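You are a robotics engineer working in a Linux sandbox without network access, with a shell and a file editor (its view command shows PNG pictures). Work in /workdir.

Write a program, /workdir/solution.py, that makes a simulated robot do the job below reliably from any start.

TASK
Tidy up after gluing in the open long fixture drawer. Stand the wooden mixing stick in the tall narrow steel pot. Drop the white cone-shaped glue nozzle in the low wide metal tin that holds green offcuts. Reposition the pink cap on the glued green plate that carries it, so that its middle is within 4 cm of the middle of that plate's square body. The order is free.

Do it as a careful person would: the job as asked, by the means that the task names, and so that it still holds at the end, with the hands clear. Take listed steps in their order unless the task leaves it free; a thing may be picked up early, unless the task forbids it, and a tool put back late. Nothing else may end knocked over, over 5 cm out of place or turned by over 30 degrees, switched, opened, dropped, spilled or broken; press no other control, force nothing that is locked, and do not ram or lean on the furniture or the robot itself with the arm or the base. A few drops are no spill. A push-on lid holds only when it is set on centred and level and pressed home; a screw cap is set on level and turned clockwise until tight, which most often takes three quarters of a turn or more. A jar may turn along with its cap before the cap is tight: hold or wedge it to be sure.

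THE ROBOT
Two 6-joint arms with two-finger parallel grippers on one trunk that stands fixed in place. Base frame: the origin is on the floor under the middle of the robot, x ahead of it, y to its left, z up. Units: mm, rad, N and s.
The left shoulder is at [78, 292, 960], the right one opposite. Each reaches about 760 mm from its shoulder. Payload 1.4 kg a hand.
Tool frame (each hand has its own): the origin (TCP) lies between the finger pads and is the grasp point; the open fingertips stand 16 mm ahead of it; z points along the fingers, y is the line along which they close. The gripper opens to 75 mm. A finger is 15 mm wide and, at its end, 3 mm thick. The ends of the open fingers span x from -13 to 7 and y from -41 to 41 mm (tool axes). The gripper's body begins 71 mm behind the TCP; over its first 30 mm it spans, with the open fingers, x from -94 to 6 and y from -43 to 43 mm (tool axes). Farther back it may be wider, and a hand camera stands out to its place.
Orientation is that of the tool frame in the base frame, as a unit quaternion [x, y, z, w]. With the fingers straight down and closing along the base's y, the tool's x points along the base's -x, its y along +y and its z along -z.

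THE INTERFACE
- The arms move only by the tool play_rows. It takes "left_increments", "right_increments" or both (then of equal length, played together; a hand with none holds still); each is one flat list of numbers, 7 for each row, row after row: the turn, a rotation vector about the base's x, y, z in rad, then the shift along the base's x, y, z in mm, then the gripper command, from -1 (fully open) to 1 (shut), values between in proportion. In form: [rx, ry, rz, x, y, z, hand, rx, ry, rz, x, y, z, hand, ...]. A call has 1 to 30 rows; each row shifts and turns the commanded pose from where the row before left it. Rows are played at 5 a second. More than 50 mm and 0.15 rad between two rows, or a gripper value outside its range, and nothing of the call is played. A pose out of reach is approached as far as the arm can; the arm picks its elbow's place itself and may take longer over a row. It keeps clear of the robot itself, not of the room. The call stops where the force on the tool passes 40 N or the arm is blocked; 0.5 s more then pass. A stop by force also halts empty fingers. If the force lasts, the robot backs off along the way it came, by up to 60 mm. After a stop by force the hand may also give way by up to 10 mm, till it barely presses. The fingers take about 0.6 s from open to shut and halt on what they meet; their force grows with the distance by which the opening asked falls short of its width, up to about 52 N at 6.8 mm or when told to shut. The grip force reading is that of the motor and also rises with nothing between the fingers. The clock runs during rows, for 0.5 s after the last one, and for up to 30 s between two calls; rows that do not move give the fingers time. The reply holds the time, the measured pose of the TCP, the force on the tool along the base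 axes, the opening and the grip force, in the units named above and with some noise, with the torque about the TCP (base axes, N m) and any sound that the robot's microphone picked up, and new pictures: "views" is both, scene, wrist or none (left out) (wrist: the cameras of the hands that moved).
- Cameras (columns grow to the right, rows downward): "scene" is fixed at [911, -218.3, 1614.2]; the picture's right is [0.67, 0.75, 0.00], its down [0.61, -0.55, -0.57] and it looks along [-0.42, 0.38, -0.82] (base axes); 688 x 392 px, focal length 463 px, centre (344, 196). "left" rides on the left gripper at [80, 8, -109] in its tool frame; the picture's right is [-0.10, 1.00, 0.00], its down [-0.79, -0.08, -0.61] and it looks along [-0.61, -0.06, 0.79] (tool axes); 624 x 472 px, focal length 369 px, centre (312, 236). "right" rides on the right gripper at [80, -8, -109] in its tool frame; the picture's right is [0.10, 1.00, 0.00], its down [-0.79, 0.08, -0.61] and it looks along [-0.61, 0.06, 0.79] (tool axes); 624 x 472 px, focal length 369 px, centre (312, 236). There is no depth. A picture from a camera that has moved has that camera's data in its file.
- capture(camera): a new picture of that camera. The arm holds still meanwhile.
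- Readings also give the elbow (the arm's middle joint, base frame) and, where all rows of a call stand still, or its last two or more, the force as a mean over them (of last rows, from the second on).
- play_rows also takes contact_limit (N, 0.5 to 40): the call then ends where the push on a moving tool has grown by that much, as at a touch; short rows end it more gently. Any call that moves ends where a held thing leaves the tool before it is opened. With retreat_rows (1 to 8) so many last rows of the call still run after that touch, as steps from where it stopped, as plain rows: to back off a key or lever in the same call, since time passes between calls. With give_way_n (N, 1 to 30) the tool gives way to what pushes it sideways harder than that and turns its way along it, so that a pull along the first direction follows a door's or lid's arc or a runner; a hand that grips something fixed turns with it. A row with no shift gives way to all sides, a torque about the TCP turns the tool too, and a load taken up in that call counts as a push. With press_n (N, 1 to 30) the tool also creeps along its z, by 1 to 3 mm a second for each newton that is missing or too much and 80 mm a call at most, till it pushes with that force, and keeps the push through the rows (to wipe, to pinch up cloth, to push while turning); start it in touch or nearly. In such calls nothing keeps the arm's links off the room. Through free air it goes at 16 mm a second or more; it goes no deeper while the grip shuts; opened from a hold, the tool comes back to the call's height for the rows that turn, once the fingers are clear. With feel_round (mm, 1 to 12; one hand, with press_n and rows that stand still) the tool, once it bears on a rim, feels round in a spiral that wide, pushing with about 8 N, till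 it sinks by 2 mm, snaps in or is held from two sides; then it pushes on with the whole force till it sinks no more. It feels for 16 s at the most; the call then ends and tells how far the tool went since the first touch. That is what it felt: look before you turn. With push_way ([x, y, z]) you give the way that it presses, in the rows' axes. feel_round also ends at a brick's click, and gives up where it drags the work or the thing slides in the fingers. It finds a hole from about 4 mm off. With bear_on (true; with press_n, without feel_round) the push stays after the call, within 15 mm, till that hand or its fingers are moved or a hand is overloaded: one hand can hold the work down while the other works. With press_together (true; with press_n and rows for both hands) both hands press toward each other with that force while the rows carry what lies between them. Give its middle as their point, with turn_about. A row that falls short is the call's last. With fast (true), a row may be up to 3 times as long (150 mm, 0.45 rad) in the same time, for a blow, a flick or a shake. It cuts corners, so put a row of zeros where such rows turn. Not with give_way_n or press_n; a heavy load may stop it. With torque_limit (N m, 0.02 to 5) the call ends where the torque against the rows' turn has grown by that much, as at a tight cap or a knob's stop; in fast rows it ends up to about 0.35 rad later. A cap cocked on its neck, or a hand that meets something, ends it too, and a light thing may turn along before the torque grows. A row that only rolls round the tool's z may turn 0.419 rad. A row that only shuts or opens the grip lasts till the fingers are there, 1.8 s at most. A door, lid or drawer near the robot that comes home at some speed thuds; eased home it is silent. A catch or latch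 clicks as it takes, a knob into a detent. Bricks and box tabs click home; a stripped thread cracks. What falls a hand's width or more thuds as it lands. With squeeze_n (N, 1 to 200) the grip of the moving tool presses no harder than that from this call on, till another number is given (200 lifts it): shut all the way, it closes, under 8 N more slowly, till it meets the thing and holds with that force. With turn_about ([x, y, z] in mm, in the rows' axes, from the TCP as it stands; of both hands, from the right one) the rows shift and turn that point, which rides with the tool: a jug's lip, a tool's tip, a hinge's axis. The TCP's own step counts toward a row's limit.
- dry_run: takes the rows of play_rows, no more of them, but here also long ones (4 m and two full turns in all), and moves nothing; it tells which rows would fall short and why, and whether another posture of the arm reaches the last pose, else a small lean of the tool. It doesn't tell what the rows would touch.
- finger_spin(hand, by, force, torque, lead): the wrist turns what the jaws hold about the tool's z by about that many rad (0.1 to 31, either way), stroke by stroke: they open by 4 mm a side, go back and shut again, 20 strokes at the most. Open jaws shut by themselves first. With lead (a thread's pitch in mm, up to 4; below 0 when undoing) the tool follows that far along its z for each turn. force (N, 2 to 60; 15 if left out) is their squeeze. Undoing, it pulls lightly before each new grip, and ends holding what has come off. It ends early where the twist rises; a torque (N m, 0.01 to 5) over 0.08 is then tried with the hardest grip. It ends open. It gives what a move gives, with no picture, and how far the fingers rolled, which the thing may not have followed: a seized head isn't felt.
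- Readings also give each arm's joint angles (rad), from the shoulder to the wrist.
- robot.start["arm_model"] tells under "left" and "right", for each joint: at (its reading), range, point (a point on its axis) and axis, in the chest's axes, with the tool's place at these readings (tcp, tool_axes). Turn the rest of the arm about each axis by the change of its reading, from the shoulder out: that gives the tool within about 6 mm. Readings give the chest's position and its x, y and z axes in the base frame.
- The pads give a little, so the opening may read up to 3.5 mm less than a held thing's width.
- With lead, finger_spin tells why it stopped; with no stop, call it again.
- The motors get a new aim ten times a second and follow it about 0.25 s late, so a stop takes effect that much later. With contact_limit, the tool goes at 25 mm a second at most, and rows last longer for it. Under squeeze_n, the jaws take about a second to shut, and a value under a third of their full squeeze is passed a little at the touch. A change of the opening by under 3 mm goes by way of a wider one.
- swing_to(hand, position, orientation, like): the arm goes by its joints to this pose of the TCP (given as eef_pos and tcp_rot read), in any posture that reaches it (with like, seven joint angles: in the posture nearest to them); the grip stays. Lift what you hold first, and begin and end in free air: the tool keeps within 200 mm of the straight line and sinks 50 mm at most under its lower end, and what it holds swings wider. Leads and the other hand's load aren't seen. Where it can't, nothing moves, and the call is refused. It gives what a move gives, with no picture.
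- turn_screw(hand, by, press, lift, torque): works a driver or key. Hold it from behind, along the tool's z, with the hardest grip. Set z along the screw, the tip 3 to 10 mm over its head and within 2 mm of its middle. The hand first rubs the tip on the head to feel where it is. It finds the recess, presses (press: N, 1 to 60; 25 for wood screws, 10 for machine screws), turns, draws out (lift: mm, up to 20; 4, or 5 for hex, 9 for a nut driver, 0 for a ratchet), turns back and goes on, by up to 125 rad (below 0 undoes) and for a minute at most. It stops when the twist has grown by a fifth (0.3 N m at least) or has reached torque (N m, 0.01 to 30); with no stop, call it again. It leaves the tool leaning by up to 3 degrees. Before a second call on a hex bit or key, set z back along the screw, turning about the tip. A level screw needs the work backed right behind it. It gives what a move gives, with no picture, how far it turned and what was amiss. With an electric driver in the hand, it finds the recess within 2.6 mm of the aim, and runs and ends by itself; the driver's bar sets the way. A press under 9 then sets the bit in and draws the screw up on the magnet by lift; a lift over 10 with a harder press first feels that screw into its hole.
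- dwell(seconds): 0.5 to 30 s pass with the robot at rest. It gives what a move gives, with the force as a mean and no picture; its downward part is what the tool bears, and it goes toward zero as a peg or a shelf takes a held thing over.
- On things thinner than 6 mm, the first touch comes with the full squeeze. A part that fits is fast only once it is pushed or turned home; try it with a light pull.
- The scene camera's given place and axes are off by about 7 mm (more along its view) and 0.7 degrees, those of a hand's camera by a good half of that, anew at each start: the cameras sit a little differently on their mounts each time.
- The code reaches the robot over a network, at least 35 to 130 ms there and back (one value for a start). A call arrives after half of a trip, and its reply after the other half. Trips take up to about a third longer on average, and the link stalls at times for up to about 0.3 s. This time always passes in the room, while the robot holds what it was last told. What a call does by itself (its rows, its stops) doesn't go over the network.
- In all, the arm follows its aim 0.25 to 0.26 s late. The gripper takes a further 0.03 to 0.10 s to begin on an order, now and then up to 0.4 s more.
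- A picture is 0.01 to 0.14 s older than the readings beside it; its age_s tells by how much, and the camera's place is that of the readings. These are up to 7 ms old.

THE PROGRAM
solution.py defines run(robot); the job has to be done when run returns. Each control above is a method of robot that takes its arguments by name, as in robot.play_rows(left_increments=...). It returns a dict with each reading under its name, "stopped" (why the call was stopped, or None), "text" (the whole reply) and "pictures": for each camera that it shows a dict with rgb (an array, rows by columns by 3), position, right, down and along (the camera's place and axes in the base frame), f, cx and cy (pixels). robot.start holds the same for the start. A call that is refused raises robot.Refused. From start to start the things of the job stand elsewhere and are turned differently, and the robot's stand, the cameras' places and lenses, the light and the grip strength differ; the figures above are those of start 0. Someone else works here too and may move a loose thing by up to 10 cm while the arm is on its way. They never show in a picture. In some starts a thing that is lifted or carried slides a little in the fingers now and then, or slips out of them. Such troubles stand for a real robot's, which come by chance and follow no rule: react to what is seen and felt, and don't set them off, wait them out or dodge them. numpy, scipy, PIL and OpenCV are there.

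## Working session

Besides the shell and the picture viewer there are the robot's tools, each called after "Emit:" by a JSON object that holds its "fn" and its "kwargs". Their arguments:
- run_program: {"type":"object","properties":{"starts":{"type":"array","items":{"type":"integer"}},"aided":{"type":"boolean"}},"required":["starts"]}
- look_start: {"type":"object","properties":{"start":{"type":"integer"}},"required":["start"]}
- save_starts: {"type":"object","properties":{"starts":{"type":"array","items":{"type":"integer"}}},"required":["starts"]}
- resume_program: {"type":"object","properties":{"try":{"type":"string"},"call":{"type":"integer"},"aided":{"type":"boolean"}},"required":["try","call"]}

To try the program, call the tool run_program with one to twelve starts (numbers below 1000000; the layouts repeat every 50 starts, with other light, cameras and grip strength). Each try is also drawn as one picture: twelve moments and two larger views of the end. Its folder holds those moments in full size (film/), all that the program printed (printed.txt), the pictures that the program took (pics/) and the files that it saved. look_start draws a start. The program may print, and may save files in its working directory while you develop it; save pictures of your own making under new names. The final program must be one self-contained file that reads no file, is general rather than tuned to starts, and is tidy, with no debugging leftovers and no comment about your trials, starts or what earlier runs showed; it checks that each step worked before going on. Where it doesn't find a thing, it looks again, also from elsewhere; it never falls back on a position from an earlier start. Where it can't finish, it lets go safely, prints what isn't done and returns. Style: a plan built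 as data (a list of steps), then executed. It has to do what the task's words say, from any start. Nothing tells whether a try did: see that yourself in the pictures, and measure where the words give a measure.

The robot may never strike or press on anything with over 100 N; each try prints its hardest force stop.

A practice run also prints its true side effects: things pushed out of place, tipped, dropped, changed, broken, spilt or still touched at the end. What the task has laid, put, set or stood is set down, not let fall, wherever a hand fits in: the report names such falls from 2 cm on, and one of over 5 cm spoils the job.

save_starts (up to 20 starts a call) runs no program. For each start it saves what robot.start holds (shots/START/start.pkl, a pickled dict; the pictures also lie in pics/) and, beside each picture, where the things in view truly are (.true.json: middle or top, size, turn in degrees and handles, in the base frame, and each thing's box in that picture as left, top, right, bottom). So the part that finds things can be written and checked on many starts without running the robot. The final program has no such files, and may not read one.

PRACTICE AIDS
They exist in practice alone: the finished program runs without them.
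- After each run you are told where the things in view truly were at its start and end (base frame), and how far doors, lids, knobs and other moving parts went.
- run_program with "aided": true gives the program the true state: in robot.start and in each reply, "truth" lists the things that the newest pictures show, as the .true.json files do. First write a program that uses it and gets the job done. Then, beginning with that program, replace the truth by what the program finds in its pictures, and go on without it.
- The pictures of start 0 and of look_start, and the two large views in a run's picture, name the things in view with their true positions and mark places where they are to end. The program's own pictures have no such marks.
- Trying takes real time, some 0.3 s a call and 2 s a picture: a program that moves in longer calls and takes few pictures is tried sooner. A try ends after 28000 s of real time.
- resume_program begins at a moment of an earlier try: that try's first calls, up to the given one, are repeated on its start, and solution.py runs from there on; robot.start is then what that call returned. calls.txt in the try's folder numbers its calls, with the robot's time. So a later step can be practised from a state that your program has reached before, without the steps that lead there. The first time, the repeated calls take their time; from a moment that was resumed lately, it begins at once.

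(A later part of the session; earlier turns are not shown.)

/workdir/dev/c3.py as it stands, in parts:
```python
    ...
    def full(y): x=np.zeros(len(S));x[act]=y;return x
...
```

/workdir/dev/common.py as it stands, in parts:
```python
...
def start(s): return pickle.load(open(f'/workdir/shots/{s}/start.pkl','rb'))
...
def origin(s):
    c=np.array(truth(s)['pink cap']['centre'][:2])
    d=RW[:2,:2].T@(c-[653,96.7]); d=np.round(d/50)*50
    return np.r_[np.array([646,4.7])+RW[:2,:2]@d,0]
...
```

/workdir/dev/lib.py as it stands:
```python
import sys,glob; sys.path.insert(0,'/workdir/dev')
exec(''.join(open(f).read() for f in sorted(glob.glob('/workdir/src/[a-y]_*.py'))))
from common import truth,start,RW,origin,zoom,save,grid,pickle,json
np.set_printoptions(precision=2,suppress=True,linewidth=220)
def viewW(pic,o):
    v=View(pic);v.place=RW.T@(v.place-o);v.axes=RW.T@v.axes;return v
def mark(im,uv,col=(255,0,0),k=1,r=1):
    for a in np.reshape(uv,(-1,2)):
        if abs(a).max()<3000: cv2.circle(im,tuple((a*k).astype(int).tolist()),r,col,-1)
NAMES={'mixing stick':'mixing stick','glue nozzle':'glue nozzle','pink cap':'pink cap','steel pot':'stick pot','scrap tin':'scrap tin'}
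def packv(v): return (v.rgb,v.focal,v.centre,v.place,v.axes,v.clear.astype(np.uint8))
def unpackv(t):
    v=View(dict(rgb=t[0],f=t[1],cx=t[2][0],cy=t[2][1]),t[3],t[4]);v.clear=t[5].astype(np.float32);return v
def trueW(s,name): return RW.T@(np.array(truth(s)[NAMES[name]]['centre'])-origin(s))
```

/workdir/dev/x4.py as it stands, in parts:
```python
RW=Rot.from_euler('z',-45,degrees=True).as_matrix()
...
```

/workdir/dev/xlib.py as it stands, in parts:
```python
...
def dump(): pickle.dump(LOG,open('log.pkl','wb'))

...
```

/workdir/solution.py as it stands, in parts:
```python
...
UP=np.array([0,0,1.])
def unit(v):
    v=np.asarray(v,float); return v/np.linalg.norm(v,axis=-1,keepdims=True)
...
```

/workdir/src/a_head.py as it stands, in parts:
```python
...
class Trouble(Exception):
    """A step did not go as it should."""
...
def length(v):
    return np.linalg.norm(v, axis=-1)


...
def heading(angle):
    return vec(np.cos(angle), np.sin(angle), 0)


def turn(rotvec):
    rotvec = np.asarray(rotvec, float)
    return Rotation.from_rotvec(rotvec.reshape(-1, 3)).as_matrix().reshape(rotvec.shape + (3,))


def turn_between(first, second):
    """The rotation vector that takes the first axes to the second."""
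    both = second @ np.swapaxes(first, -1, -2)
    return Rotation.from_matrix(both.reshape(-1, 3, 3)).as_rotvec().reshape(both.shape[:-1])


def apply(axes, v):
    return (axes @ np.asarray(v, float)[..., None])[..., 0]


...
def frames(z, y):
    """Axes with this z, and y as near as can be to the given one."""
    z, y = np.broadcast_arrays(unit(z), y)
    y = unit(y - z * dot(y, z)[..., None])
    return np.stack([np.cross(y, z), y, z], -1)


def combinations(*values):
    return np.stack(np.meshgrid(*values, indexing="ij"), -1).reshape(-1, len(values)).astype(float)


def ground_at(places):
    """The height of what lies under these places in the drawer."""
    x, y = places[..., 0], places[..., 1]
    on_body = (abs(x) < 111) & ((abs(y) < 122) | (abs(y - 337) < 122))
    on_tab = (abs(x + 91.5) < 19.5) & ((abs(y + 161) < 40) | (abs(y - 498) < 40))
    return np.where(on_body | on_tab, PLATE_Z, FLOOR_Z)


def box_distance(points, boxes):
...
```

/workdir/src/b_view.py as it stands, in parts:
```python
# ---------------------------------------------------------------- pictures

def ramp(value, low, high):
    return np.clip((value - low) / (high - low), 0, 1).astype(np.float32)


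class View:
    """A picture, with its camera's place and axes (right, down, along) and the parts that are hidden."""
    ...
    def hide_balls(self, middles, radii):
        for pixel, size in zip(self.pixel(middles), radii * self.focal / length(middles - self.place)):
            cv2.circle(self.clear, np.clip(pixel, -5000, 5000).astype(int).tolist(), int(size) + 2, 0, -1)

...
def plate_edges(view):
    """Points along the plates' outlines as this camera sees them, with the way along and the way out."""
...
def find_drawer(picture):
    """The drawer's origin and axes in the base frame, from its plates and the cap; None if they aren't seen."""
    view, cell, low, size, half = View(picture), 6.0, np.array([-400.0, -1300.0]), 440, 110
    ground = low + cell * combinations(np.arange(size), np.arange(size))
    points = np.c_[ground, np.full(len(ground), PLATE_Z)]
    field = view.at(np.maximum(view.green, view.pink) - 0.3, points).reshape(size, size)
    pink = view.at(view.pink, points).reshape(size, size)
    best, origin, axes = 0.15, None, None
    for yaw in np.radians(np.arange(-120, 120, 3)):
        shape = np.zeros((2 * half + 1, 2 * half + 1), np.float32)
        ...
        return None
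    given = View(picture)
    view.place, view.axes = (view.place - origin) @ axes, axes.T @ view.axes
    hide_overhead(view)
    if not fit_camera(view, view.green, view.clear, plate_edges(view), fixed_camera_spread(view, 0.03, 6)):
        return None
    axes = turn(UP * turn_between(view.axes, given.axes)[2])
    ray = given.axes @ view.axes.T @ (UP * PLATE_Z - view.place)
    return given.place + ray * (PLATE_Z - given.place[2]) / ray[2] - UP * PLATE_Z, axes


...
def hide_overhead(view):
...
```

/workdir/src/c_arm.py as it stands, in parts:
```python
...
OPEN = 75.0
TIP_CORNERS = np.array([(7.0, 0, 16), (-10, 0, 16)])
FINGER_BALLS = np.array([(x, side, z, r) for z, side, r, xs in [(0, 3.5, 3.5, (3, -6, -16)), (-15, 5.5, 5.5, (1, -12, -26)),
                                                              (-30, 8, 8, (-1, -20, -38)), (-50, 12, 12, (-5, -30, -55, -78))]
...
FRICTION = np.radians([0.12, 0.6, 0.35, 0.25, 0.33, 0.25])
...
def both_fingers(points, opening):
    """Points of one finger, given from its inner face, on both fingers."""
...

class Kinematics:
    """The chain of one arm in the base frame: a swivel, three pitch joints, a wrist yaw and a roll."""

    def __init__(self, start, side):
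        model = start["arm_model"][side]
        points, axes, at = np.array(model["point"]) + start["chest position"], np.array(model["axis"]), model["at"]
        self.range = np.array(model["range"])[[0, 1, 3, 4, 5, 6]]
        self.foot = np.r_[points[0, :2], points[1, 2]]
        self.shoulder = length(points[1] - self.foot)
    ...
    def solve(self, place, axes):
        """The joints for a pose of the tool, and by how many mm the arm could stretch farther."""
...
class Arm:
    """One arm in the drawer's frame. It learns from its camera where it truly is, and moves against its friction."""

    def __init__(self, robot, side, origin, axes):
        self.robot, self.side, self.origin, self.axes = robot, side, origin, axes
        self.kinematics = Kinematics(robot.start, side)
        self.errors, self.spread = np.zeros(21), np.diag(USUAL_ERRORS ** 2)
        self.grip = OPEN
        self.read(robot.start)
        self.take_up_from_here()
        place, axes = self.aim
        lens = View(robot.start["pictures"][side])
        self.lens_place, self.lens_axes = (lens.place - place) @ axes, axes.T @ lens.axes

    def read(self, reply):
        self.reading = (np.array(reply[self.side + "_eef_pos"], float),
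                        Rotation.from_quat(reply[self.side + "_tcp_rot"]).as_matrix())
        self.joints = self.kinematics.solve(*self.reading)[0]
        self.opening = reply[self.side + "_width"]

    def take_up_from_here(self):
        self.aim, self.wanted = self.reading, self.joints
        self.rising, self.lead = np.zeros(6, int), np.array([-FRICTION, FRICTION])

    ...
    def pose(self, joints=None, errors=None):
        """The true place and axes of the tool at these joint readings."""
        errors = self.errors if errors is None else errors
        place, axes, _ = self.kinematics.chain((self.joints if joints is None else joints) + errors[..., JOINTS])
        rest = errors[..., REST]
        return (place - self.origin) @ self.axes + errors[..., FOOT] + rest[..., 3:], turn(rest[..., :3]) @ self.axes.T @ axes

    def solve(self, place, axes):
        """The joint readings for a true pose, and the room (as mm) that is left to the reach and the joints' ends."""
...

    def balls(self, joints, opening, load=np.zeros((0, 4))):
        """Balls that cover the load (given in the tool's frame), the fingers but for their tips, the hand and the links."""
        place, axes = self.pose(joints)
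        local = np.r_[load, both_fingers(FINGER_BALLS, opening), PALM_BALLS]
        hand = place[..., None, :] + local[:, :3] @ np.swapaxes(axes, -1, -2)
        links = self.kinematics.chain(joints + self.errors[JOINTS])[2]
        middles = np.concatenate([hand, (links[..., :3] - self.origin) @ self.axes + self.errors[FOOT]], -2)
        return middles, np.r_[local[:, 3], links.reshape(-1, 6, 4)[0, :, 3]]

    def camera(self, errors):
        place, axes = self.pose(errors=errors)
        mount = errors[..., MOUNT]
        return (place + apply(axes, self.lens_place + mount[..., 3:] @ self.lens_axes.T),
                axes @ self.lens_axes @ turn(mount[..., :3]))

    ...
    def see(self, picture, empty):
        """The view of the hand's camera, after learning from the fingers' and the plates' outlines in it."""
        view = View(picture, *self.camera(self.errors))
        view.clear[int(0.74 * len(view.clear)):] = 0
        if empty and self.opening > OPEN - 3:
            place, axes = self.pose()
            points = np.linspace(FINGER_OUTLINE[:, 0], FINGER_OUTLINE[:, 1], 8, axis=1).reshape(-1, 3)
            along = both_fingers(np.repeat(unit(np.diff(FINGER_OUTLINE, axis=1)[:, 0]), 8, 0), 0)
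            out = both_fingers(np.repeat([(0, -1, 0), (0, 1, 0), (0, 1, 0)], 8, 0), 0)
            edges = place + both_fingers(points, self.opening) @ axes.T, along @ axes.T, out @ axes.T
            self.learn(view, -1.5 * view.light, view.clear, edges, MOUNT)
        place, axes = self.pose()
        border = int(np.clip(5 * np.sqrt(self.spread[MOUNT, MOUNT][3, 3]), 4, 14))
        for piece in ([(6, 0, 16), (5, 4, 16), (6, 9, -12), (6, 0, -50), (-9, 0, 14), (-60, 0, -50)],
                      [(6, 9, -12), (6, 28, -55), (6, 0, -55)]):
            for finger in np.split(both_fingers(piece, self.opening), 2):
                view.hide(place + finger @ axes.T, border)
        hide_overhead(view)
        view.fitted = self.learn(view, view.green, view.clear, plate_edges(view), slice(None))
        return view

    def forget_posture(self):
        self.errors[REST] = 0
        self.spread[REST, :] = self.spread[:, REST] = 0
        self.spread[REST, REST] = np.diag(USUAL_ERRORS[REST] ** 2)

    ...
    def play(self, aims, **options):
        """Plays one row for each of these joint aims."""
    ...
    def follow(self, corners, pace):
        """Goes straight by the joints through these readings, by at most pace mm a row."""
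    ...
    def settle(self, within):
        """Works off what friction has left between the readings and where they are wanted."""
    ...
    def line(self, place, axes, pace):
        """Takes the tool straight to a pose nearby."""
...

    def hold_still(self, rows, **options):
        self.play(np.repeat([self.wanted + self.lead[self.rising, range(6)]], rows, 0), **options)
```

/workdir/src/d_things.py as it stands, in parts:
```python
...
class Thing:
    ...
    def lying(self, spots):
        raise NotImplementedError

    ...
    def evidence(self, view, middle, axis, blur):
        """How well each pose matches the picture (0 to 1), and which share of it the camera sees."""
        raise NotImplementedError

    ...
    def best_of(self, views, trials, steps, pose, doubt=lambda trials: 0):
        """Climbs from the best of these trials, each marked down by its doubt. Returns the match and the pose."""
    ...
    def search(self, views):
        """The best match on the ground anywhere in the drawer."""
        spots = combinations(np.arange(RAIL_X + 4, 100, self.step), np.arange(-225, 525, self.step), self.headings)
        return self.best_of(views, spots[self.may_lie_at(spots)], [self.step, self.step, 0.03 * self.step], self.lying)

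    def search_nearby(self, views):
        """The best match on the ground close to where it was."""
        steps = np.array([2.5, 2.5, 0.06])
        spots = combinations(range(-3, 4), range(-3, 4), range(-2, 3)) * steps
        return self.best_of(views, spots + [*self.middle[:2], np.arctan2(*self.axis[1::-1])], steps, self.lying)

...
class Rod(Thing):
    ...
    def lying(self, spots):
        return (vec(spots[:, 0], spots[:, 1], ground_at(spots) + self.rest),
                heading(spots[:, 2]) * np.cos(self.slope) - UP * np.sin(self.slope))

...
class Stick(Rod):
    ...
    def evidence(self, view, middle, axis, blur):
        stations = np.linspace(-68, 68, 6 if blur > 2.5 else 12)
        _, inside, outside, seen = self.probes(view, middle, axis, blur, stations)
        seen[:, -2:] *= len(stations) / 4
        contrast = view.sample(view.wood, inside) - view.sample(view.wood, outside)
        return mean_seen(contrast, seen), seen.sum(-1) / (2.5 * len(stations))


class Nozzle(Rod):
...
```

```bash
cd /workdir; python - <<'E'
p='src/c_arm.py'; s=open(p).read()
s=s.replace('''        self.grip = OPEN
        self.read(robot.start)''','''        self.grip, self.fits = OPEN, 0
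        self.read(reply)''')
s=s.replace("def __init__(self, robot, side, origin, axes):","def __init__(self, robot, side, origin, axes, reply):")
s=s.replace('''        self.take_up_from_here()
        place, axes = self.aim
        lens = View(robot.start["pictures"][side])
''','''        self.take_up_from_here()
        place, axes = read_pose(robot.start, side)
        lens = View(robot.start["pictures"][side])
''')
s=s.replace('''        self.reading = (np.array(reply[self.side + "_eef_pos"], float),
                        Rotation.from_quat(reply[self.side + "_tcp_rot"]).as_matrix())
''','''        self.reading = read_pose(reply, self.side)
''')
s=s.replace('''class Kinematics:''','''def read_pose(reply, side):
    return np.array(reply[side + "_eef_pos"], float), Rotation.from_quat(reply[side + "_tcp_rot"]).as_matrix()


class Kinematics:''')
s=s.replace('''slice(None))
        return view
''','''slice(None))
        self.fits += view.fitted
        return view
''')
s=s.replace('''    def forget_posture(self):
''','''    def forget_posture(self):
        self.lead = np.array([-FRICTION, FRICTION])
''')
s=s.replace('''    def balls(self, joints, opening, load=np.zeros((0, 4))):''','''    def balls(self, joints, opening, load=NO_LOAD):''')
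s=s.replace('''FINGER_BALLS = ''','''NO_LOAD = np.zeros((0, 4))
TIP_BALLS = np.array([(3.0, 2, 12, 4), (-7, 2, 12, 4)])
FINGER_BALLS = ''',1)
s=s.replace('''    def hold_still(self, rows, **options):
        self.play(np.repeat([self.wanted + self.lead[self.rising, range(6)]], rows, 0), **options)
''','''    def set_grip(self, opening, rows, **options):
        self.grip = opening
        self.play(np.repeat([self.kinematics.solve(*self.aim)[0]], rows, 0), **options)
''')
open(p,'w').write(s)
E
cat > src/e_bench.py <<'E'
# ---------------------------------------------------------------- the work place

TRUNK = np.array([[(-200, -380, 0), (120, 380, 1020)]], float)
PARKING = np.array([230.0, -330.0, 1026.0])
SURVEY = np.array([(-130, -90, 790), (-130, 160, 790), (-150, 20, 780), (-140, 300, 790), (-20, 0, 800), (-200, -120, 770)], float)


class Bench:
    """The drawer with what is known to lie in it, and the left arm that looks and travels there."""

    def __init__(self, robot):
        self.robot, self.chance = robot, np.random.default_rng(0)
        self.things = self.pot, self.tin, self.cap, self.stick, self.nozzle = Pot(), Tin(), Cap(), Stick(), Nozzle()
        self.arm = self.scene_camera = self.other_hand = None
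        self.held = self.hold = self.way_out = None
        self.views = []

    def make_room(self):
        """Parks the right hand beside the work."""
        place = read_pose(self.robot.start, "right")[0]
        if place[1] > PARKING[1] + 130:
            place = read_pose(self.robot.play_rows(right_increments=[0, 0, 0, *(PARKING - place) / 10, -1] * 10), "right")[0]
        self.other_hand = place + [20, 0, 120]

    def find_drawer(self):
        """Fixes the drawer's frame and the scene camera in it; between tries the left hand gets out of the picture."""
        for attempt in range(3):
            if attempt:
                self.robot.play_rows(left_increments=[0, 0, 0, -3, 15, 5, -1] * 5)
            reply = self.robot.capture(camera="scene")
            found = find_drawer(reply["pictures"]["scene"])
            if found:
                self.arm, self.scene_camera = Arm(self.robot, "left", *found[:2], reply), found[2:]
                self.views = [self.scene_view(reply)]
                for thing in (self.pot, self.tin, self.cap, self.stick):
                    self.find(thing, self.views)
                return
        raise Trouble("the drawer with its green plates is not to be seen")

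    # Room to move.

    def distance(self, points, without=()):
        in_base = points @ self.arm.axes.T + self.arm.origin
        found = [box_distance(points, FURNITURE), box_distance(in_base, TRUNK), length(in_base - self.other_hand) - 170]
        return np.min(found + [thing.distance(points) for thing in self.things
                               if thing.middle is not None and thing is not self.held and thing not in without], 0)

    def gaps(self, joints, opening, load=NO_LOAD, without=()):
        middles, radii = self.arm.balls(joints, opening, load)
        return (self.distance(middles, without) - radii).min(-1)

    def free_gaps(self, joints):
        """The gaps of the arm as it is now, with its fingertips and its load."""
        tips = both_fingers(TIP_BALLS, self.arm.opening)
        return self.gaps(joints, self.arm.opening, np.r_[tips, self.held.balls(*self.hold)] if self.held else tips)

    @property
    def margin(self):
        return 18.0 if self.arm.fits >= 2 else 40.0

    def travel(self, goal):
        """Goes to these joint readings by the shortest of many routes that keeps the margin, and settles there."""
        arm, count = self.arm, 900
        ends = np.array([arm.wanted, goal])
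        boldness = np.linspace(0, 1, count)[:, None, None] ** 0.6
        shares = np.sort(self.chance.uniform(-0.3, 1.3, (count, 2, 1)).clip(0, 1), 1)
        places, axes = arm.pose(ends[0] + shares * (ends[1] - ends[0]))
        places = places + boldness * self.chance.normal([-25, 0, 70], [45, 45, 40], (count, 2, 3))
        vias, room = arm.solve(places, turn(boldness * self.chance.normal(0, 0.2, (count, 2, 3))) @ axes)
        routes = np.concatenate([np.repeat(ends[None, :1], count, 0), vias, np.repeat(ends[None, 1:], count, 0)], 1)
        routes = routes[room.min(1) >= min(arm.solve(*arm.pose(ends))[1].min() - 3, 5)]
        effort = length(np.diff(arm.pose(routes)[0], axis=1)).sum(1) + 60 * length(np.diff(routes, axis=1)).sum(1)
        routes, end_gaps, best = routes[np.argsort(effort)], self.free_gaps(ends), (-np.inf, None)
        for batch in np.array_split(routes, len(routes) // 30 + 1) if len(routes) else []:
            joints = np.moveaxis(np.linspace(batch[:, :-1], batch[:, 1:], 14), 0, 2).reshape(len(batch), -1, 6)
            from_ends = length(arm.pose(joints)[0][:, :, None] - arm.pose(ends)[0])
            spare = (self.free_gaps(joints) - np.minimum((end_gaps - 2 + 0.1 * from_ends).min(-1), self.margin)).min(1)
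            first = np.minimum(spare, 0).argmax()
            best = max(best, (spare[first], batch[first]), key=lambda pair: pair[0])
            if best[0] >= 0:
                break
        if best[0] < -7:
            raise Trouble("there is no clear way for the arm")
        arm.forget_posture()
        arm.follow(best[1][1:], 18 if self.held else 28)
        arm.settle(3)

    def back_out(self):
        """Leaves a tight place by the way it came."""
        if self.way_out:
            way_out, self.way_out = self.way_out, None
            self.arm.line(*way_out, 10)

    # Looking.

    def scene_view(self, reply):
        view = View(reply["pictures"]["scene"], *self.scene_camera)
        hide_overhead(view)
        view.hide_balls(*self.arm.balls(self.arm.joints, self.arm.opening))
        return view

    def look(self):
        """Takes a picture with the hand's camera and one with the scene camera."""
        reply = self.robot.capture(camera=self.arm.side)
        self.arm.read(reply)
        wrist = self.arm.see(reply["pictures"][self.arm.side], empty=self.held is None)
        self.views = [wrist, self.scene_view(self.robot.capture(camera="scene"))]
        if self.held:
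            self.measure_hold()
            load = self.held.balls(self.held.middle, self.held.axis)
            for view in self.views:
                view.hide_balls(load[:, :3], load[:, 3] + 4)

    def look_at(self, target, earlier=()):
        """Looks at a place from close above it, with the plates' edges in the picture, and unlike the earlier views."""
        arm, count = self.arm, 12000
        axes = frames(self.chance.normal(-UP, [0.45, 0.45, 0], (count, 3)), heading(self.chance.uniform(0, 7, count)))
        sight = apply(axes @ arm.lens_axes, unit(self.chance.uniform([-0.25, -0.35, 1], [0.25, -0.12, 1], (count, 3))))
        far = self.chance.uniform(190, 330, count)
        eyes = target - sight * far[:, None]
        joints, room = arm.solve(eyes - axes @ arm.lens_place, axes)
        keep = (room > 15) & (sight[:, 2] < -0.6)
        axes, sight, far, eyes, joints = axes[keep], sight[keep], far[keep], eyes[keep], joints[keep]
        points, along, _ = plate_edges(self.views[0])
        local = (points - eyes[:, None]) @ (axes @ arm.lens_axes)
        right, down = abs(local[..., 0]) / local[..., 2].clip(1), local[..., 1] / local[..., 2].clip(1)
        shown = (down > -0.58) & (right < 0.75) & ((down < -0.1) | ((right < 0.2) & (down < 0.25))) & (points[:, 0] < 40)
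        cost = far / 150 + 2.5 * sight[:, 2] + 0.25 * length(joints - arm.wanted)
        cost -= 1.5 * np.sqrt(np.minimum(shown @ abs(along[:, :2]) / 20, 1).prod(-1))
        cost += 3 * (self.distance(np.linspace(eyes, target + 50 * unit(eyes - target), 8)).min(0) < 10)
        for view in earlier:
            cost += 1.2 * (1 - ramp(length(eyes - view.place), 0, 130))
            cost += 1.0 * (1 - ramp(length(turn_between(view.axes, axes @ arm.lens_axes)), 0, 1.1))
        cost += 100 * (self.free_gaps(joints) < self.margin + 8)
        if not len(cost) or cost.min() > 50:
            raise Trouble("there is no room to look from")
        self.travel(joints[cost.argmin()])
        self.look()

    def shade(self, views):
        for view in views:
            view.shade([vessel for vessel in (self.pot, self.tin) if vessel.middle is not None])

    def find(self, thing, views):
        """Searches the whole drawer for a thing; tells whether it was found."""
        match, middle, axis = thing.search(views)
        if match >= thing.sure:
            thing.middle, thing.axis = middle, axis
        return match >= thing.sure

    def loose_things(self):
        return [thing for thing in self.things if thing is not self.held and not thing.stowed]

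    def missing(self):
        """Follows the things in the newest pictures, and returns those that are no longer in their places."""
        gone = []
        self.shade(self.views)
        for thing in self.loose_things():
            if thing.middle is None:
                continue
            seen = [thing.evidence(view, thing.middle[None], thing.axis[None], 0)[1][0] for view in self.views]
            match, middle, axis = thing.search_nearby(self.views)
            if match < 0.6 * thing.sure and max(seen) > 0.7:
                gone.append(thing)
            elif match >= thing.sure and seen[0] > 0.5 and self.views[0].fitted:
                thing.middle, thing.axis = middle, axis
        return gone

    def survey(self, sought=None):
        """Looks from several sides until these things, or else all, are found."""
        sought, views = sought or self.loose_things(), []
        targets = [thing.middle for thing in sought if thing.middle is not None] * 2 if len(sought) < 3 else []
        for target in targets + list(SURVEY):
            self.look_at(target, views)
            views = (self.views[:1] if self.views[0].fitted else []) + views[:2]
            if len(views) >= 2 and self.arm.fits >= 3:
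                for thing in list(sought):
                    self.shade(views + self.views[1:])
                    if self.find(thing, views + self.views[1:]):
                        sought.remove(thing)
                if not sought:
                    return
        for thing in sought:
            thing.middle = thing.axis = None
        raise Trouble("not found: " + ", ".join(thing.name for thing in sought))

    def measure_hold(self):
        """Finds how the held thing has slid and swung between the pads."""
        place, axes = self.arm.pose()
        middle, axis = self.hold

        def held(trials):
            swing = turn(vec(0, trials[:, 2], 0))
            return apply(swing, middle - PAD) + PAD + vec(trials[:, 0], 0, trials[:, 1]), apply(swing, axis)

        def in_drawer(trials):
            middles, ways = held(trials)
            return place + middles @ axes.T, ways @ axes.T

        steps = np.array([3, 3, 0.05])
        trials = combinations(range(-7, 8), range(-7, 8), range(-12, 13)) * steps
        match, found, way = self.held.best_of(self.views, trials, steps, in_drawer, lambda t: 0.012 * length(t / steps))
        if match >= self.held.sure:
            self.hold = (found - place) @ axes, way @ axes
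        self.held.middle, self.held.axis = place + axes @ self.hold[0], axes @ self.hold[1]


E
cat > src/f_errands.py <<'E'
# ---------------------------------------------------------------- the three parts of the job

def lowest_tip(places, axes, opening):
    corners = both_fingers(TIP_CORNERS, opening + 5)
    return places[:, 2] + (axes[:, 2] @ corners.T).min(-1)


class Errand:
    """Picks up one thing and puts it where it belongs."""
    title, opening, release, widths, squeeze = "", OPEN, OPEN, (0, OPEN), 20

    def __init__(self, bench, thing, vessel=None):
        self.bench, self.thing, self.vessel = bench, thing, vessel
        self.taken_from = None

    def grasps(self):
        """The tool's places and axes, the ways back from there, the costs, and the thing's axis for each grasp."""
        raise NotImplementedError

    def rests(self):
        """The middles and axes that the thing may be let go at, the ways back from there, and the costs."""
        raise NotImplementedError

    def is_done(self):
        raise NotImplementedError

    def rate(self, places, axes, ways, costs, opening):
        """Adds to the costs for little room along these ways."""
        joints, room = self.bench.arm.solve(places + np.linspace(0, 1, 4)[:, None, None] * ways, axes)
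        room, gaps = room.min(0), np.full(len(places), -1.0)
        gaps[room > 0] = self.bench.gaps(joints[:, room > 0], opening, without=[self.thing]).min(0)
        costs = costs + 25 * np.exp(-gaps.clip(0) / 4) + 15 * np.exp(-room.clip(0) / 10)
        return np.where(gaps > 0, costs, np.inf), joints[-1]

    def best_put(self, hold, joints):
        """The cost, the tool's place and axes, and the way back for putting down what is held so."""
        middles, ways_along, ways, costs = (np.repeat(part, 24, 0) for part in self.rests())
        spins = turn(UP * np.resize(np.arange(24) * np.pi / 12, (len(costs), 1)))
        axes = frames(ways_along, [0.6, 0.8, 0.01]) @ spins @ frames(hold[1], [0, 1, 0]).T
        places = middles - axes @ hold[0]
        costs, before = self.rate(places, axes, ways, costs, self.release)
        costs = costs + 1.5 * length(before - joints)
        best = costs.argmin()
        return costs[best], places[best], axes[best], ways[best]

    def best_grasp(self, stay):
        """The grasp that is easiest together with its put; stay weighs the way from where the arm is."""
        places, axes, ways, costs, thing_axes = self.grasps()
        costs, before = self.rate(places, axes, ways, costs, self.opening)
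        costs = costs + stay * length(before - self.bench.arm.wanted)
        costs[costs < np.inf] += 30 * np.exp(-self.bench.free_gaps(before[costs < np.inf]) / 5)
        best, puts = (np.inf,), {}
        for index in np.argsort(costs):
            if costs[index] + min(puts.values(), default=0) - 4 >= best[0] or costs[index] == np.inf:
                break
            hold = (self.thing.middle - places[index]) @ axes[index] * [1, 0, 1], unit(thing_axes[index] @ axes[index] * [1, 0, 1])
            key = (*np.round(hold[1], 1), round(hold[0] @ hold[1] / 5))
            if key not in puts:
                puts[key] = self.best_put(hold, before[index])[0]
            if costs[index] + puts[key] < best[0]:
                best = costs[index] + puts[key], places[index], axes[index], ways[index], hold
        if best[0] == np.inf:
            raise Trouble(f"there is no room to take the {self.thing.name} and put it down")
        return best[1:]

    def come_before(self, choose):
        """Goes to the start of the chosen way in, and looks there, until the choice made anew begins where the hand is."""
        bench, arm = self.bench, self.bench.arm
        choice = choose(False)
        for _ in range(5):
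            place, axes, way = choice[:3]
            bench.travel(arm.solve(place + way, axes)[0])
            bench.look()
            self.check_grip()
            gone = bench.missing()
            if gone:
                bench.survey(gone)
            choice = choose(not gone)
            place, axes, way = choice[:3]
            here, turned = arm.pose()
            if not gone and length(place + way - here) < 25 and length(turn_between(turned, axes)) < 0.2:
                arm.line(place + way, axes, 10)
                bench.way_out = place + way, axes
                return choice
        raise Trouble(f"the hand does not get into place for the {self.thing.name}")

    def check_grip(self):
        if self.bench.held and not self.widths[0] < self.bench.arm.opening < self.widths[1]:
            raise Trouble(f"the {self.thing.name} is not in the hand")

    def go_in(self, place, axes, way):
        self.bench.arm.line(place + 14 * unit(way), axes, 10)
        self.bench.arm.settle(1)
        self.bench.arm.line(place, axes, 4)

    def pick_up(self):
        bench, arm = self.bench, self.bench.arm
        place, axes, way, hold = self.come_before(lambda stay: self.best_grasp(40 if stay else 1))
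        arm.set_grip(self.opening, 2)
        self.go_in(place, axes, way)
        arm.set_grip(0, 6, squeeze_n=self.squeeze)
        bench.held, bench.hold, self.taken_from = self.thing, hold, (place, axes, way)
        self.check_grip()
        arm.line(place + 22 * UP, axes, 6)
        bench.back_out()
        self.check_grip()

    def choose_put(self, stay):
        cost, *put = self.best_put(self.bench.hold, self.bench.arm.wanted, 40 if stay else 1.5)
        if cost == np.inf:
            raise Trouble(f"there is no room to put the {self.thing.name} down")
        return put

    def let_go_at(self, place, axes, way):
        bench, arm = self.bench, self.bench.arm
        self.go_in(place, axes, way)
        self.check_grip()
        self.thing.middle, self.thing.axis = place + axes @ bench.hold[0], axes @ bench.hold[1]
        arm.set_grip(self.release, 5)
        bench.held = None
        bench.back_out()
        arm.set_grip(OPEN, 2)

    def carry_out(self):
        bench = self.bench
        unknown = [thing for thing in (self.vessel, self.thing) if thing and thing.middle is None]
        if unknown:
            bench.survey(unknown)
        if not bench.held:
            self.pick_up()
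        self.let_go_at(*self.come_before(self.choose_put))
        self.thing.stowed = bool(self.vessel)

    def recover(self):
        """After trouble: leaves the tight place, and opens a hand that has lost its load."""
        bench, arm = self.bench, self.bench.arm
        if bench.held and not self.widths[0] < arm.opening < self.widths[1]:
            bench.held = None
            arm.set_grip(max(self.opening, arm.opening), 3)
        bench.back_out()
        if not bench.held:
            arm.set_grip(OPEN, 3)

    def give_up(self):
        """Sets a thing that is still held down where it was taken."""
        if self.bench.held:
            place, axes, way = self.taken_from
            self.bench.travel(self.bench.arm.solve(place + way, axes)[0])
            self.bench.way_out = place + way, axes
            self.let_go_at(place + 2 * UP, axes, way)


class RodErrand(Errand):
    """Grips a rod across, at station along its axis, with the lower fingertip tip_gap above the ground."""
    station, tip_gap, ends, tip_opening = 0.0, 0.0, [1], 0.0

    def grasps(self):
        end, side, tilt, lean = combinations(self.ends, [-1, 1], np.radians(np.arange(-30, 61, 10)),
                                             np.radians(np.arange(-40, 41, 5))).T[..., None]
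        axis = end * self.thing.axis
        level = unit(axis * [1, 1, 0])
        axes = turn(level * lean) @ frames(np.sin(tilt) * level - np.cos(tilt) * UP, side * np.cross(UP, level))
        places = self.thing.middle + self.station * axis - axes @ PAD
        inward = apply(turn(level * lean), -UP)
        rise = ground_at(self.thing.middle) + self.tip_gap - lowest_tip(places, axes, self.tip_opening)
        places = places + inward * (rise / inward[:, 2])[:, None]
        return places, axes, 65 * unit(UP - axes[..., 2]), (25 * lean ** 2 + 3 * tilt ** 2)[:, 0], axis


class DropNozzle(RodErrand):
    title, opening, release, widths = "drop the glue nozzle in the tin", 38.0, 36.0, (12, 26)
    station, tip_gap, tip_opening = -36.5, 3.0, 38.0

    def rests(self):
        bearing, pitch = combinations(np.radians(np.arange(0, 360, 15)), np.radians([40, 50, 60])).T
        axis = heading(bearing) * np.cos(pitch)[:, None] - UP * np.sin(pitch)[:, None]
        tip = self.vessel.middle * [1, 1, 0] + 30 * heading(bearing) + (FLOOR_Z + 9) * UP
        return tip - self.thing.half * axis, axis, np.tile(62 * UP, (len(pitch), 1)), 12 * (pitch - 0.7)

    def is_done(self):
        def inside(trials):
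            pitch = trials[:, 4:].clip(-1.4, 1.4)
            offset = trials[:, :2] / np.maximum(length(trials[:, :2]) / 36, 1)[:, None]
            return (np.c_[self.vessel.middle[:2] + offset, trials[:, 2].clip(FLOOR_Z + 8, self.vessel.top)],
                    heading(trials[:, 3]) * np.cos(pitch) - UP * np.sin(pitch))

        trials = combinations(np.arange(-30, 31, 5), np.arange(-30, 31, 5), np.arange(772, 810, 7),
                              np.radians(np.arange(0, 360, 12)), np.radians(np.arange(-45, 61, 15)))
        return self.is_in_vessel(trials[length(trials[:, :2]) < 32], [5, 5, 5, 0.15, 0.15], inside)


class StandStick(RodErrand):
    title, opening, release, widths = "stand the mixing stick in the pot", 26.0, 45.0, (3, 13)
    station, tip_gap, ends, tip_opening = -42.0, -1.5, [-1, 1], 8.0

    def rests(self):
        bearing, lean = np.r_[[(0, 0)], combinations(np.radians(np.arange(0, 360, 45)), np.radians([9, 18]))].T
        axis = heading(bearing) * np.sin(lean)[:, None] - UP * np.cos(lean)[:, None]
        foot = self.vessel.middle + axis * (FLOOR_Z + 6 - self.vessel.middle[2]) / axis[:, 2:]
        return foot - self.thing.half * axis, axis, -92 * axis, 40 * lean ** 2

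    def is_done(self):
        def inside(trials):
            foot, mouth = (part / np.maximum(length(part) / 24, 1)[:, None] for part in np.split(trials, 2, 1))
            axis = unit(np.c_[foot - mouth, np.full(len(foot), 6 - self.vessel.height)])
            return np.c_[self.vessel.middle[:2] + foot, np.full(len(foot), FLOOR_Z + 6)] - self.thing.half * axis, axis

        return self.is_in_vessel(combinations(*[np.arange(-24, 25, 4)] * 4), [4] * 4, inside)


class CentreCap(Errand):
    title, widths = "set the pink cap on the plate's middle", (62, 74)

    def grasps(self):
        bearing, side, tilt = combinations(np.radians(np.arange(0, 360, 10)), [-1, 1], np.radians(np.arange(0, 56, 8))).T
        ahead = heading(bearing)
        axes = frames(ahead * np.sin(tilt)[:, None] - UP * np.cos(tilt)[:, None], side[:, None] * np.cross(UP, ahead))
        places = self.thing.middle - axes @ PAD
        places[:, 2] += ground_at(self.thing.middle) + 5 - lowest_tip(places, axes, OPEN)
        return places, axes, 45 * UP - 55 * ahead, 4 * (tilt - 0.5) ** 2, np.tile(UP, (len(tilt), 1))

    def rests(self):
        spots = NUB + combinations([-12, -6, 0, 6], [-12, -4, 4])
        middles, axes = self.thing.lying(spots)
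        gaps = np.min([np.full(len(spots), 99)] + [thing.distance(middles) - self.thing.radius for thing in self.bench.loose_things()
                                                   if thing is not self.thing and thing.middle is not None], 0)
        costs = np.where(gaps > 4, 0.1 * length(spots) + 0.1 * length(spots - NUB), np.inf)
        return middles + UP, axes, np.tile(36 * UP, (len(spots), 1)), costs

    def is_done(self):
        bench = self.bench
        bench.look_at(UP * PLATE_Z)
        bench.shade(bench.views)
        return bench.find(self.thing, bench.views) and length(self.thing.middle[:2]) < 33


E
python - <<'E'
p='/workdir/src/f_errands.py'; s=open(p).read()
s=s.replace("def best_put(self, hold, joints):","def best_put(self, hold, joints, stay=1.5):").replace("costs + 1.5 * length(before - joints)","costs + stay * length(before - joints)")
s=s.replace('''

class DropNozzle(''','''
    def is_in_vessel(self, trials, steps, inside):
        """Whether the rod shows in one of these poses in the vessel, from one side or another."""
        bench, views = self.bench, []
        for _ in range(3):
            bench.look_at(self.vessel.middle + UP * self.vessel.height / 2, views)
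            views.append(bench.views[0])
            if self.vessel in bench.missing():
                bench.survey([self.vessel])
                views = bench.views[:1]
            bench.shade(views + bench.views[1:])
            match, middle, axis = self.thing.best_of(views + bench.views[1:], trials, steps, inside)
            if match >= self.thing.sure:
                self.thing.middle, self.thing.axis, self.thing.stowed = middle, axis, True
                return True
        self.thing.middle, self.thing.axis, self.thing.stowed = None, None, False
        return False


class DropNozzle(''',1)
open(p,'w').write(s)
p='/workdir/src/c_arm.py'; s=open(p).read()
s=s.replace("TIP_CORNERS =","PAD = np.array([-2.0, 0.0, 8.0])\nTIP_CORNERS =",1)
open(p,'w').write(s)
p='/workdir/src/b_view.py'; s=open(p).read()
s=s.replace('''"""The drawer's origin and axes in the base frame, from its plates and the cap; None if they aren't seen."""''','''"""The drawer's origin and axes in the base frame, and the camera's place and axes in the drawer's frame,
    from the plates and the cap; None if they aren't seen."""''')
s=s.replace("- UP * PLATE_Z, axes\n","- UP * PLATE_Z, axes, view.place, view.axes\n")
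open(p,'w').write(s)
E
cat > src/g_plan.py <<'E'
# ---------------------------------------------------------------- the plan

def withdraw(bench):
    bench.look_at(np.array([-170.0, 30.0, 880.0]))


def run(robot):
    bench = Bench(robot)
    bench.make_room()
    bench.find_drawer()
    bench.survey()
    for errand in [DropNozzle(bench, bench.nozzle, bench.tin), CentreCap(bench, bench.cap), StandStick(bench, bench.stick, bench.pot)]:
        for attempt in range(2):
            try:
                errand.carry_out()
                done = errand.is_done()
                print(errand.title, done)
                if done:
                    break
            except Trouble as trouble:
                print(errand.title, trouble)
                errand.recover()
        errand.give_up()
    withdraw(bench)
E
cat > src/z_dev.py <<'E'


# ---- development hooks
import pickle, time, traceback
_LOG=[];_T={};_OUT=open('dev.txt','w');_S={}
_NAMES={'mixing stick':'mixing stick','glue nozzle':'glue nozzle','pink cap':'pink cap','steel pot':'stick pot','scrap tin':'scrap tin'}
_RW=turn(UP*np.radians(-45))
np.set_printoptions(precision=1,suppress=True,linewidth=200)
def _p(*a): print('[%3d %4.0f]'%(_S.get('n',0),_S.get('t',0)),*a,file=_OUT,flush=True)
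def _truth(r):
    if 'truth' not in r: return
    if 'o' not in _S:
        c=np.array([t for t in r['truth'] if t['name']=='pink cap'][0]['centre'][:2])
        _S['o']=np.r_[np.array([646,4.7])+_RW[:2,:2]@(np.round(_RW[:2,:2].T@(c-[653,96.7])/50)*50),0]
    for t in r['truth']:
        if t['name'] in _NAMES.values():
            m=(np.array(t['centre'])-_S['o'])@_RW
            a=_RW.T@turn(UP*np.radians(t.get('yaw',0)))@turn(np.array([np.radians(t.get('tilt',0)),0,0]))@UP
            if t['name'] in _T and length(m-_T[t['name']][0])>3 and not (_S['b'].held and _NAMES[_S['b'].held.name]==t['name']): _p('  TRUE moved',t['name'],_T[t['name']][0],'->',m,a)
            _T[t['name']]=(m,a)
class _Robot:
    def __init__(s,r): s.r=r;s.start=r.start;s.Refused=r.Refused
    def __getattr__(s,k):
        def f(**kw):
            r=getattr(s.r,k)(**kw);_S['n']=_S.get('n',0)+1;_S['t']=r.get('t',0);_truth(r)
            ex=[l for l in r['text'].split('\n') if l and not l.startswith(('t:','left_','right_','chest','left joints','right joints','truth'))]
            if (ex and k!='capture') or r['stopped']: _p('  REPLY',r['stopped'],[e[:160] for e in ex[:3]])
            return r
        return f
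def _err(th,m,a):
    if _NAMES[th.name] not in _T: return ''
    tm,ta=_T[_NAMES[th.name]];return 'err %s %.0fdeg'%(m-tm,np.degrees(np.arccos(min(abs(a@ta),1))))
def _wrap(cls,name,after):
    f=getattr(cls,name)
    def g(s,*a,**k):
        t=time.process_time();r=f(s,*a,**k);after(s,r,time.process_time()-t,*a);return r
    setattr(cls,name,g)
def _pack(v): return (cv2.imencode('.png',v.rgb)[1],v.focal,v.centre,v.place,v.axes,np.packbits(v.clear>0.5),v.fitted)
def _looked(b,r,t):
    _LOG.append(dict(n=_S['n'],views=[_pack(v) for v in b.views],truth=dict(_T),held=b.held and b.held.name,hold=b.hold,pose=b.arm.pose(),joints=b.arm.joints,opening=b.arm.opening,
        est={th.name:(th.middle,th.axis,th.stowed) for th in b.things}))
    _p('look',len(_LOG)-1,'fitted',b.views[0].fitted,'tcp',b.arm.pose()[0],'%.1fs'%t)
_wrap(Bench,'look',_looked)
_wrap(Bench,'__init__',lambda b,r,t,*a:_S.update(b=b))
_wrap(Thing,'best_of',lambda th,r,t,v,tr,*a:_p('   ',sys._getframe(2).f_code.co_name,th.name,len(v),'%.2f'%r[0],_err(th,*r[1:]) or r[1],'%.1fs'%t))
_wrap(Bench,'travel',lambda b,r,t,g:_p('travel',np.round(g*57.3),'gap %.0f'%b.free_gaps(g),'%.1fs'%t))
_wrap(Bench,'missing',lambda b,r,t:r and _p('MISSING',[x.name for x in r]))
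_wrap(Arm,'follow',lambda a,r,t,c,p:_p('    miss',np.round((a.wanted-a.joints)*57.3,1),a.pose(a.wanted)[0]-a.pose()[0]))
_wrap(Arm,'set_grip',lambda a,r,t,o,*x:_p('grip',o,'->',a.opening))
_wrap(Errand,'best_grasp',lambda e,r,t,*a:_p('grasp',r[0],'z',np.round(r[1][:,2],2).tolist(),'y',np.round(r[1][:,1],2).tolist(),'hold',r[3][0],'gap %.0f'%e.bench.gaps(e.bench.arm.solve(r[0],r[1])[0],e.opening,without=[e.thing]),'room %.0f'%e.bench.arm.solve(r[0],r[1])[1],'%.1fs'%t))
_wrap(Errand,'choose_put',lambda e,r,t,*a:_p('put',r[0],'z',np.round(r[1][:,2],2).tolist(),'axis',np.round(r[1]@e.bench.hold[1],2).tolist(),'gap %.0f'%e.bench.gaps(e.bench.arm.solve(r[0],r[1])[0],e.release,without=[e.thing]),'room %.0f'%e.bench.arm.solve(r[0],r[1])[1],'%.1fs'%t))
import sys
_run=run;_print=print
def print(*a,**k):
    _print(*a,**k)
    if 'file' not in k: _p('PRINT',*a)
def run(robot):
    _S['b']=None;_truth(robot.start)
    try: _run(_Robot(robot))
    except Exception: _print(traceback.format_exc()[-900:]);_p(traceback.format_exc())
    finally: pickle.dump(_LOG,open('log.pkl','wb'))
E
cat > build.sh <<'E'
#!/bin/bash
cd /workdir
if [ "$1" = final ]; then cat src/[a-y]_*.py > solution.py; else cat src/[a-z]_*.py > solution.py; fi
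python -m py_compile solution.py && wc -l solution.py
E
chmod +x build.sh; ./build.sh
```

```text
1323 solution.py
```

```bash
cd /workdir/dev; cat > mock.py <<'E'
from lib import *
import time
class Mock:
    def __init__(s,st):
        s.start=start(st);s.r=dict(s.start);s.rows=0
    def play_rows(s,left_increments=None,right_increments=None,**k):
        for side,inc in(('left',left_increments),('right',right_increments)):
            if inc is None: continue
            p,R=read_pose(s.r,side);rows=np.reshape(inc,(-1,7));assert len(rows)<=30
            for row in rows:
                assert length(row[:3])<.15 and length(row[3:6])<50,row
                R=turn(row[:3])@R;p=p+row[3:6];s.rows+=1
            s.r[side+'_eef_pos']=p;s.r[side+'_tcp_rot']=Rotation.from_matrix(R).as_quat();s.r[side+'_width']=(1-row[6])/2*75 if row[6]<1 else s.w
        return dict(s.r)
    def capture(s,camera): return dict(s.r)
def bench_for(st):
    b=Bench(Mock(st));b.make_room();b.arm=Arm(b.robot,'left',origin(st),RW,b.robot.start);b.arm.fits=3
    for th in b.things:
        th.middle=trueW(st,th.name);th.axis=UP
    b.stick.axis=np.array([0,1.,0]);b.nozzle.axis=np.array([0,-.993,-.12])
    b.views=[viewW(b.robot.start['pictures']['scene'],origin(st))]
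    b.look=lambda:None;b.missing=lambda:[]
    return b
if __name__=='__main__':
  for st in map(int,sys.argv[1:]):
    b=bench_for(st);t=time.time();b.look_at(SURVEY[0]);print(st,'look %.1fs'%(time.time()-t))
    for e,w in [(DropNozzle(b,b.nozzle,b.tin),20),(CentreCap(b,b.cap),71),(StandStick(b,b.stick,b.pot),8)]:
        b.robot.w=w;t=time.time();r0=b.robot.rows
        try:
            p,R,way,hold=e.best_grasp(1);t1=time.time()-t;q,room=b.arm.solve(p,R);gap=b.gaps(q,e.opening,without=[e.thing])
            e.pick_up();P,Q,way=e.choose_put(False);q2,room2=b.arm.solve(P,Q)
            print('  %-12s'%e.thing.name,'z',R[:,2],'gap %.0f room %.0f'%(gap,room),'| z',Q[:,2],'axis',Q@b.hold[1],'gap %.0f room %.0f'%(b.gaps(q2,e.release,without=[e.thing]),room2),end=' ')
            e.carry_out();print('%.1fs %.1fs rows %d'%(t1,time.time()-t,b.robot.rows-r0))
        except Trouble as x: print('  ',e.title,x);b.held=None
E
export OMP_NUM_THREADS=1 OPENBLAS_NUM_THREADS=1; python mock.py 0 1 2 3
```

```text
0 look 0.3s
  glue nozzle  z [ 0.    0.17 -0.98] gap 16 room 57 | z [ 0.22  0.65 -0.73] axis [-0.2  -0.74 -0.64] gap 14 room 60 0.4s 1.4s rows 92
  pink cap     z [ 0.48  0.57 -0.67] gap 15 room 43 | z [ 0.68  0.29 -0.67] axis [ 0. -0.  1.] gap 16 room 31 0.0s 0.3s rows 86Traceback (most recent call last):
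  File "/workdir/dev/mock.py", line 30, in <module>
    p,R,way,hold=e.best_grasp(1);t1=time.time()-t;q,room=b.arm.solve(p,R);gap=b.gaps(q,e.opening,without=[e.thing])
                 ~~~~~~~~~~~~^^^
  File "<string>", line 1044, in best_grasp
  File "<string>", line 1026, in best_put
  File "<string>", line 1016, in rate
  File "<string>", line 827, in gaps
  File "<string>", line 464, in balls
IndexError: index 0 is out of bounds for axis 0 with size 0
```

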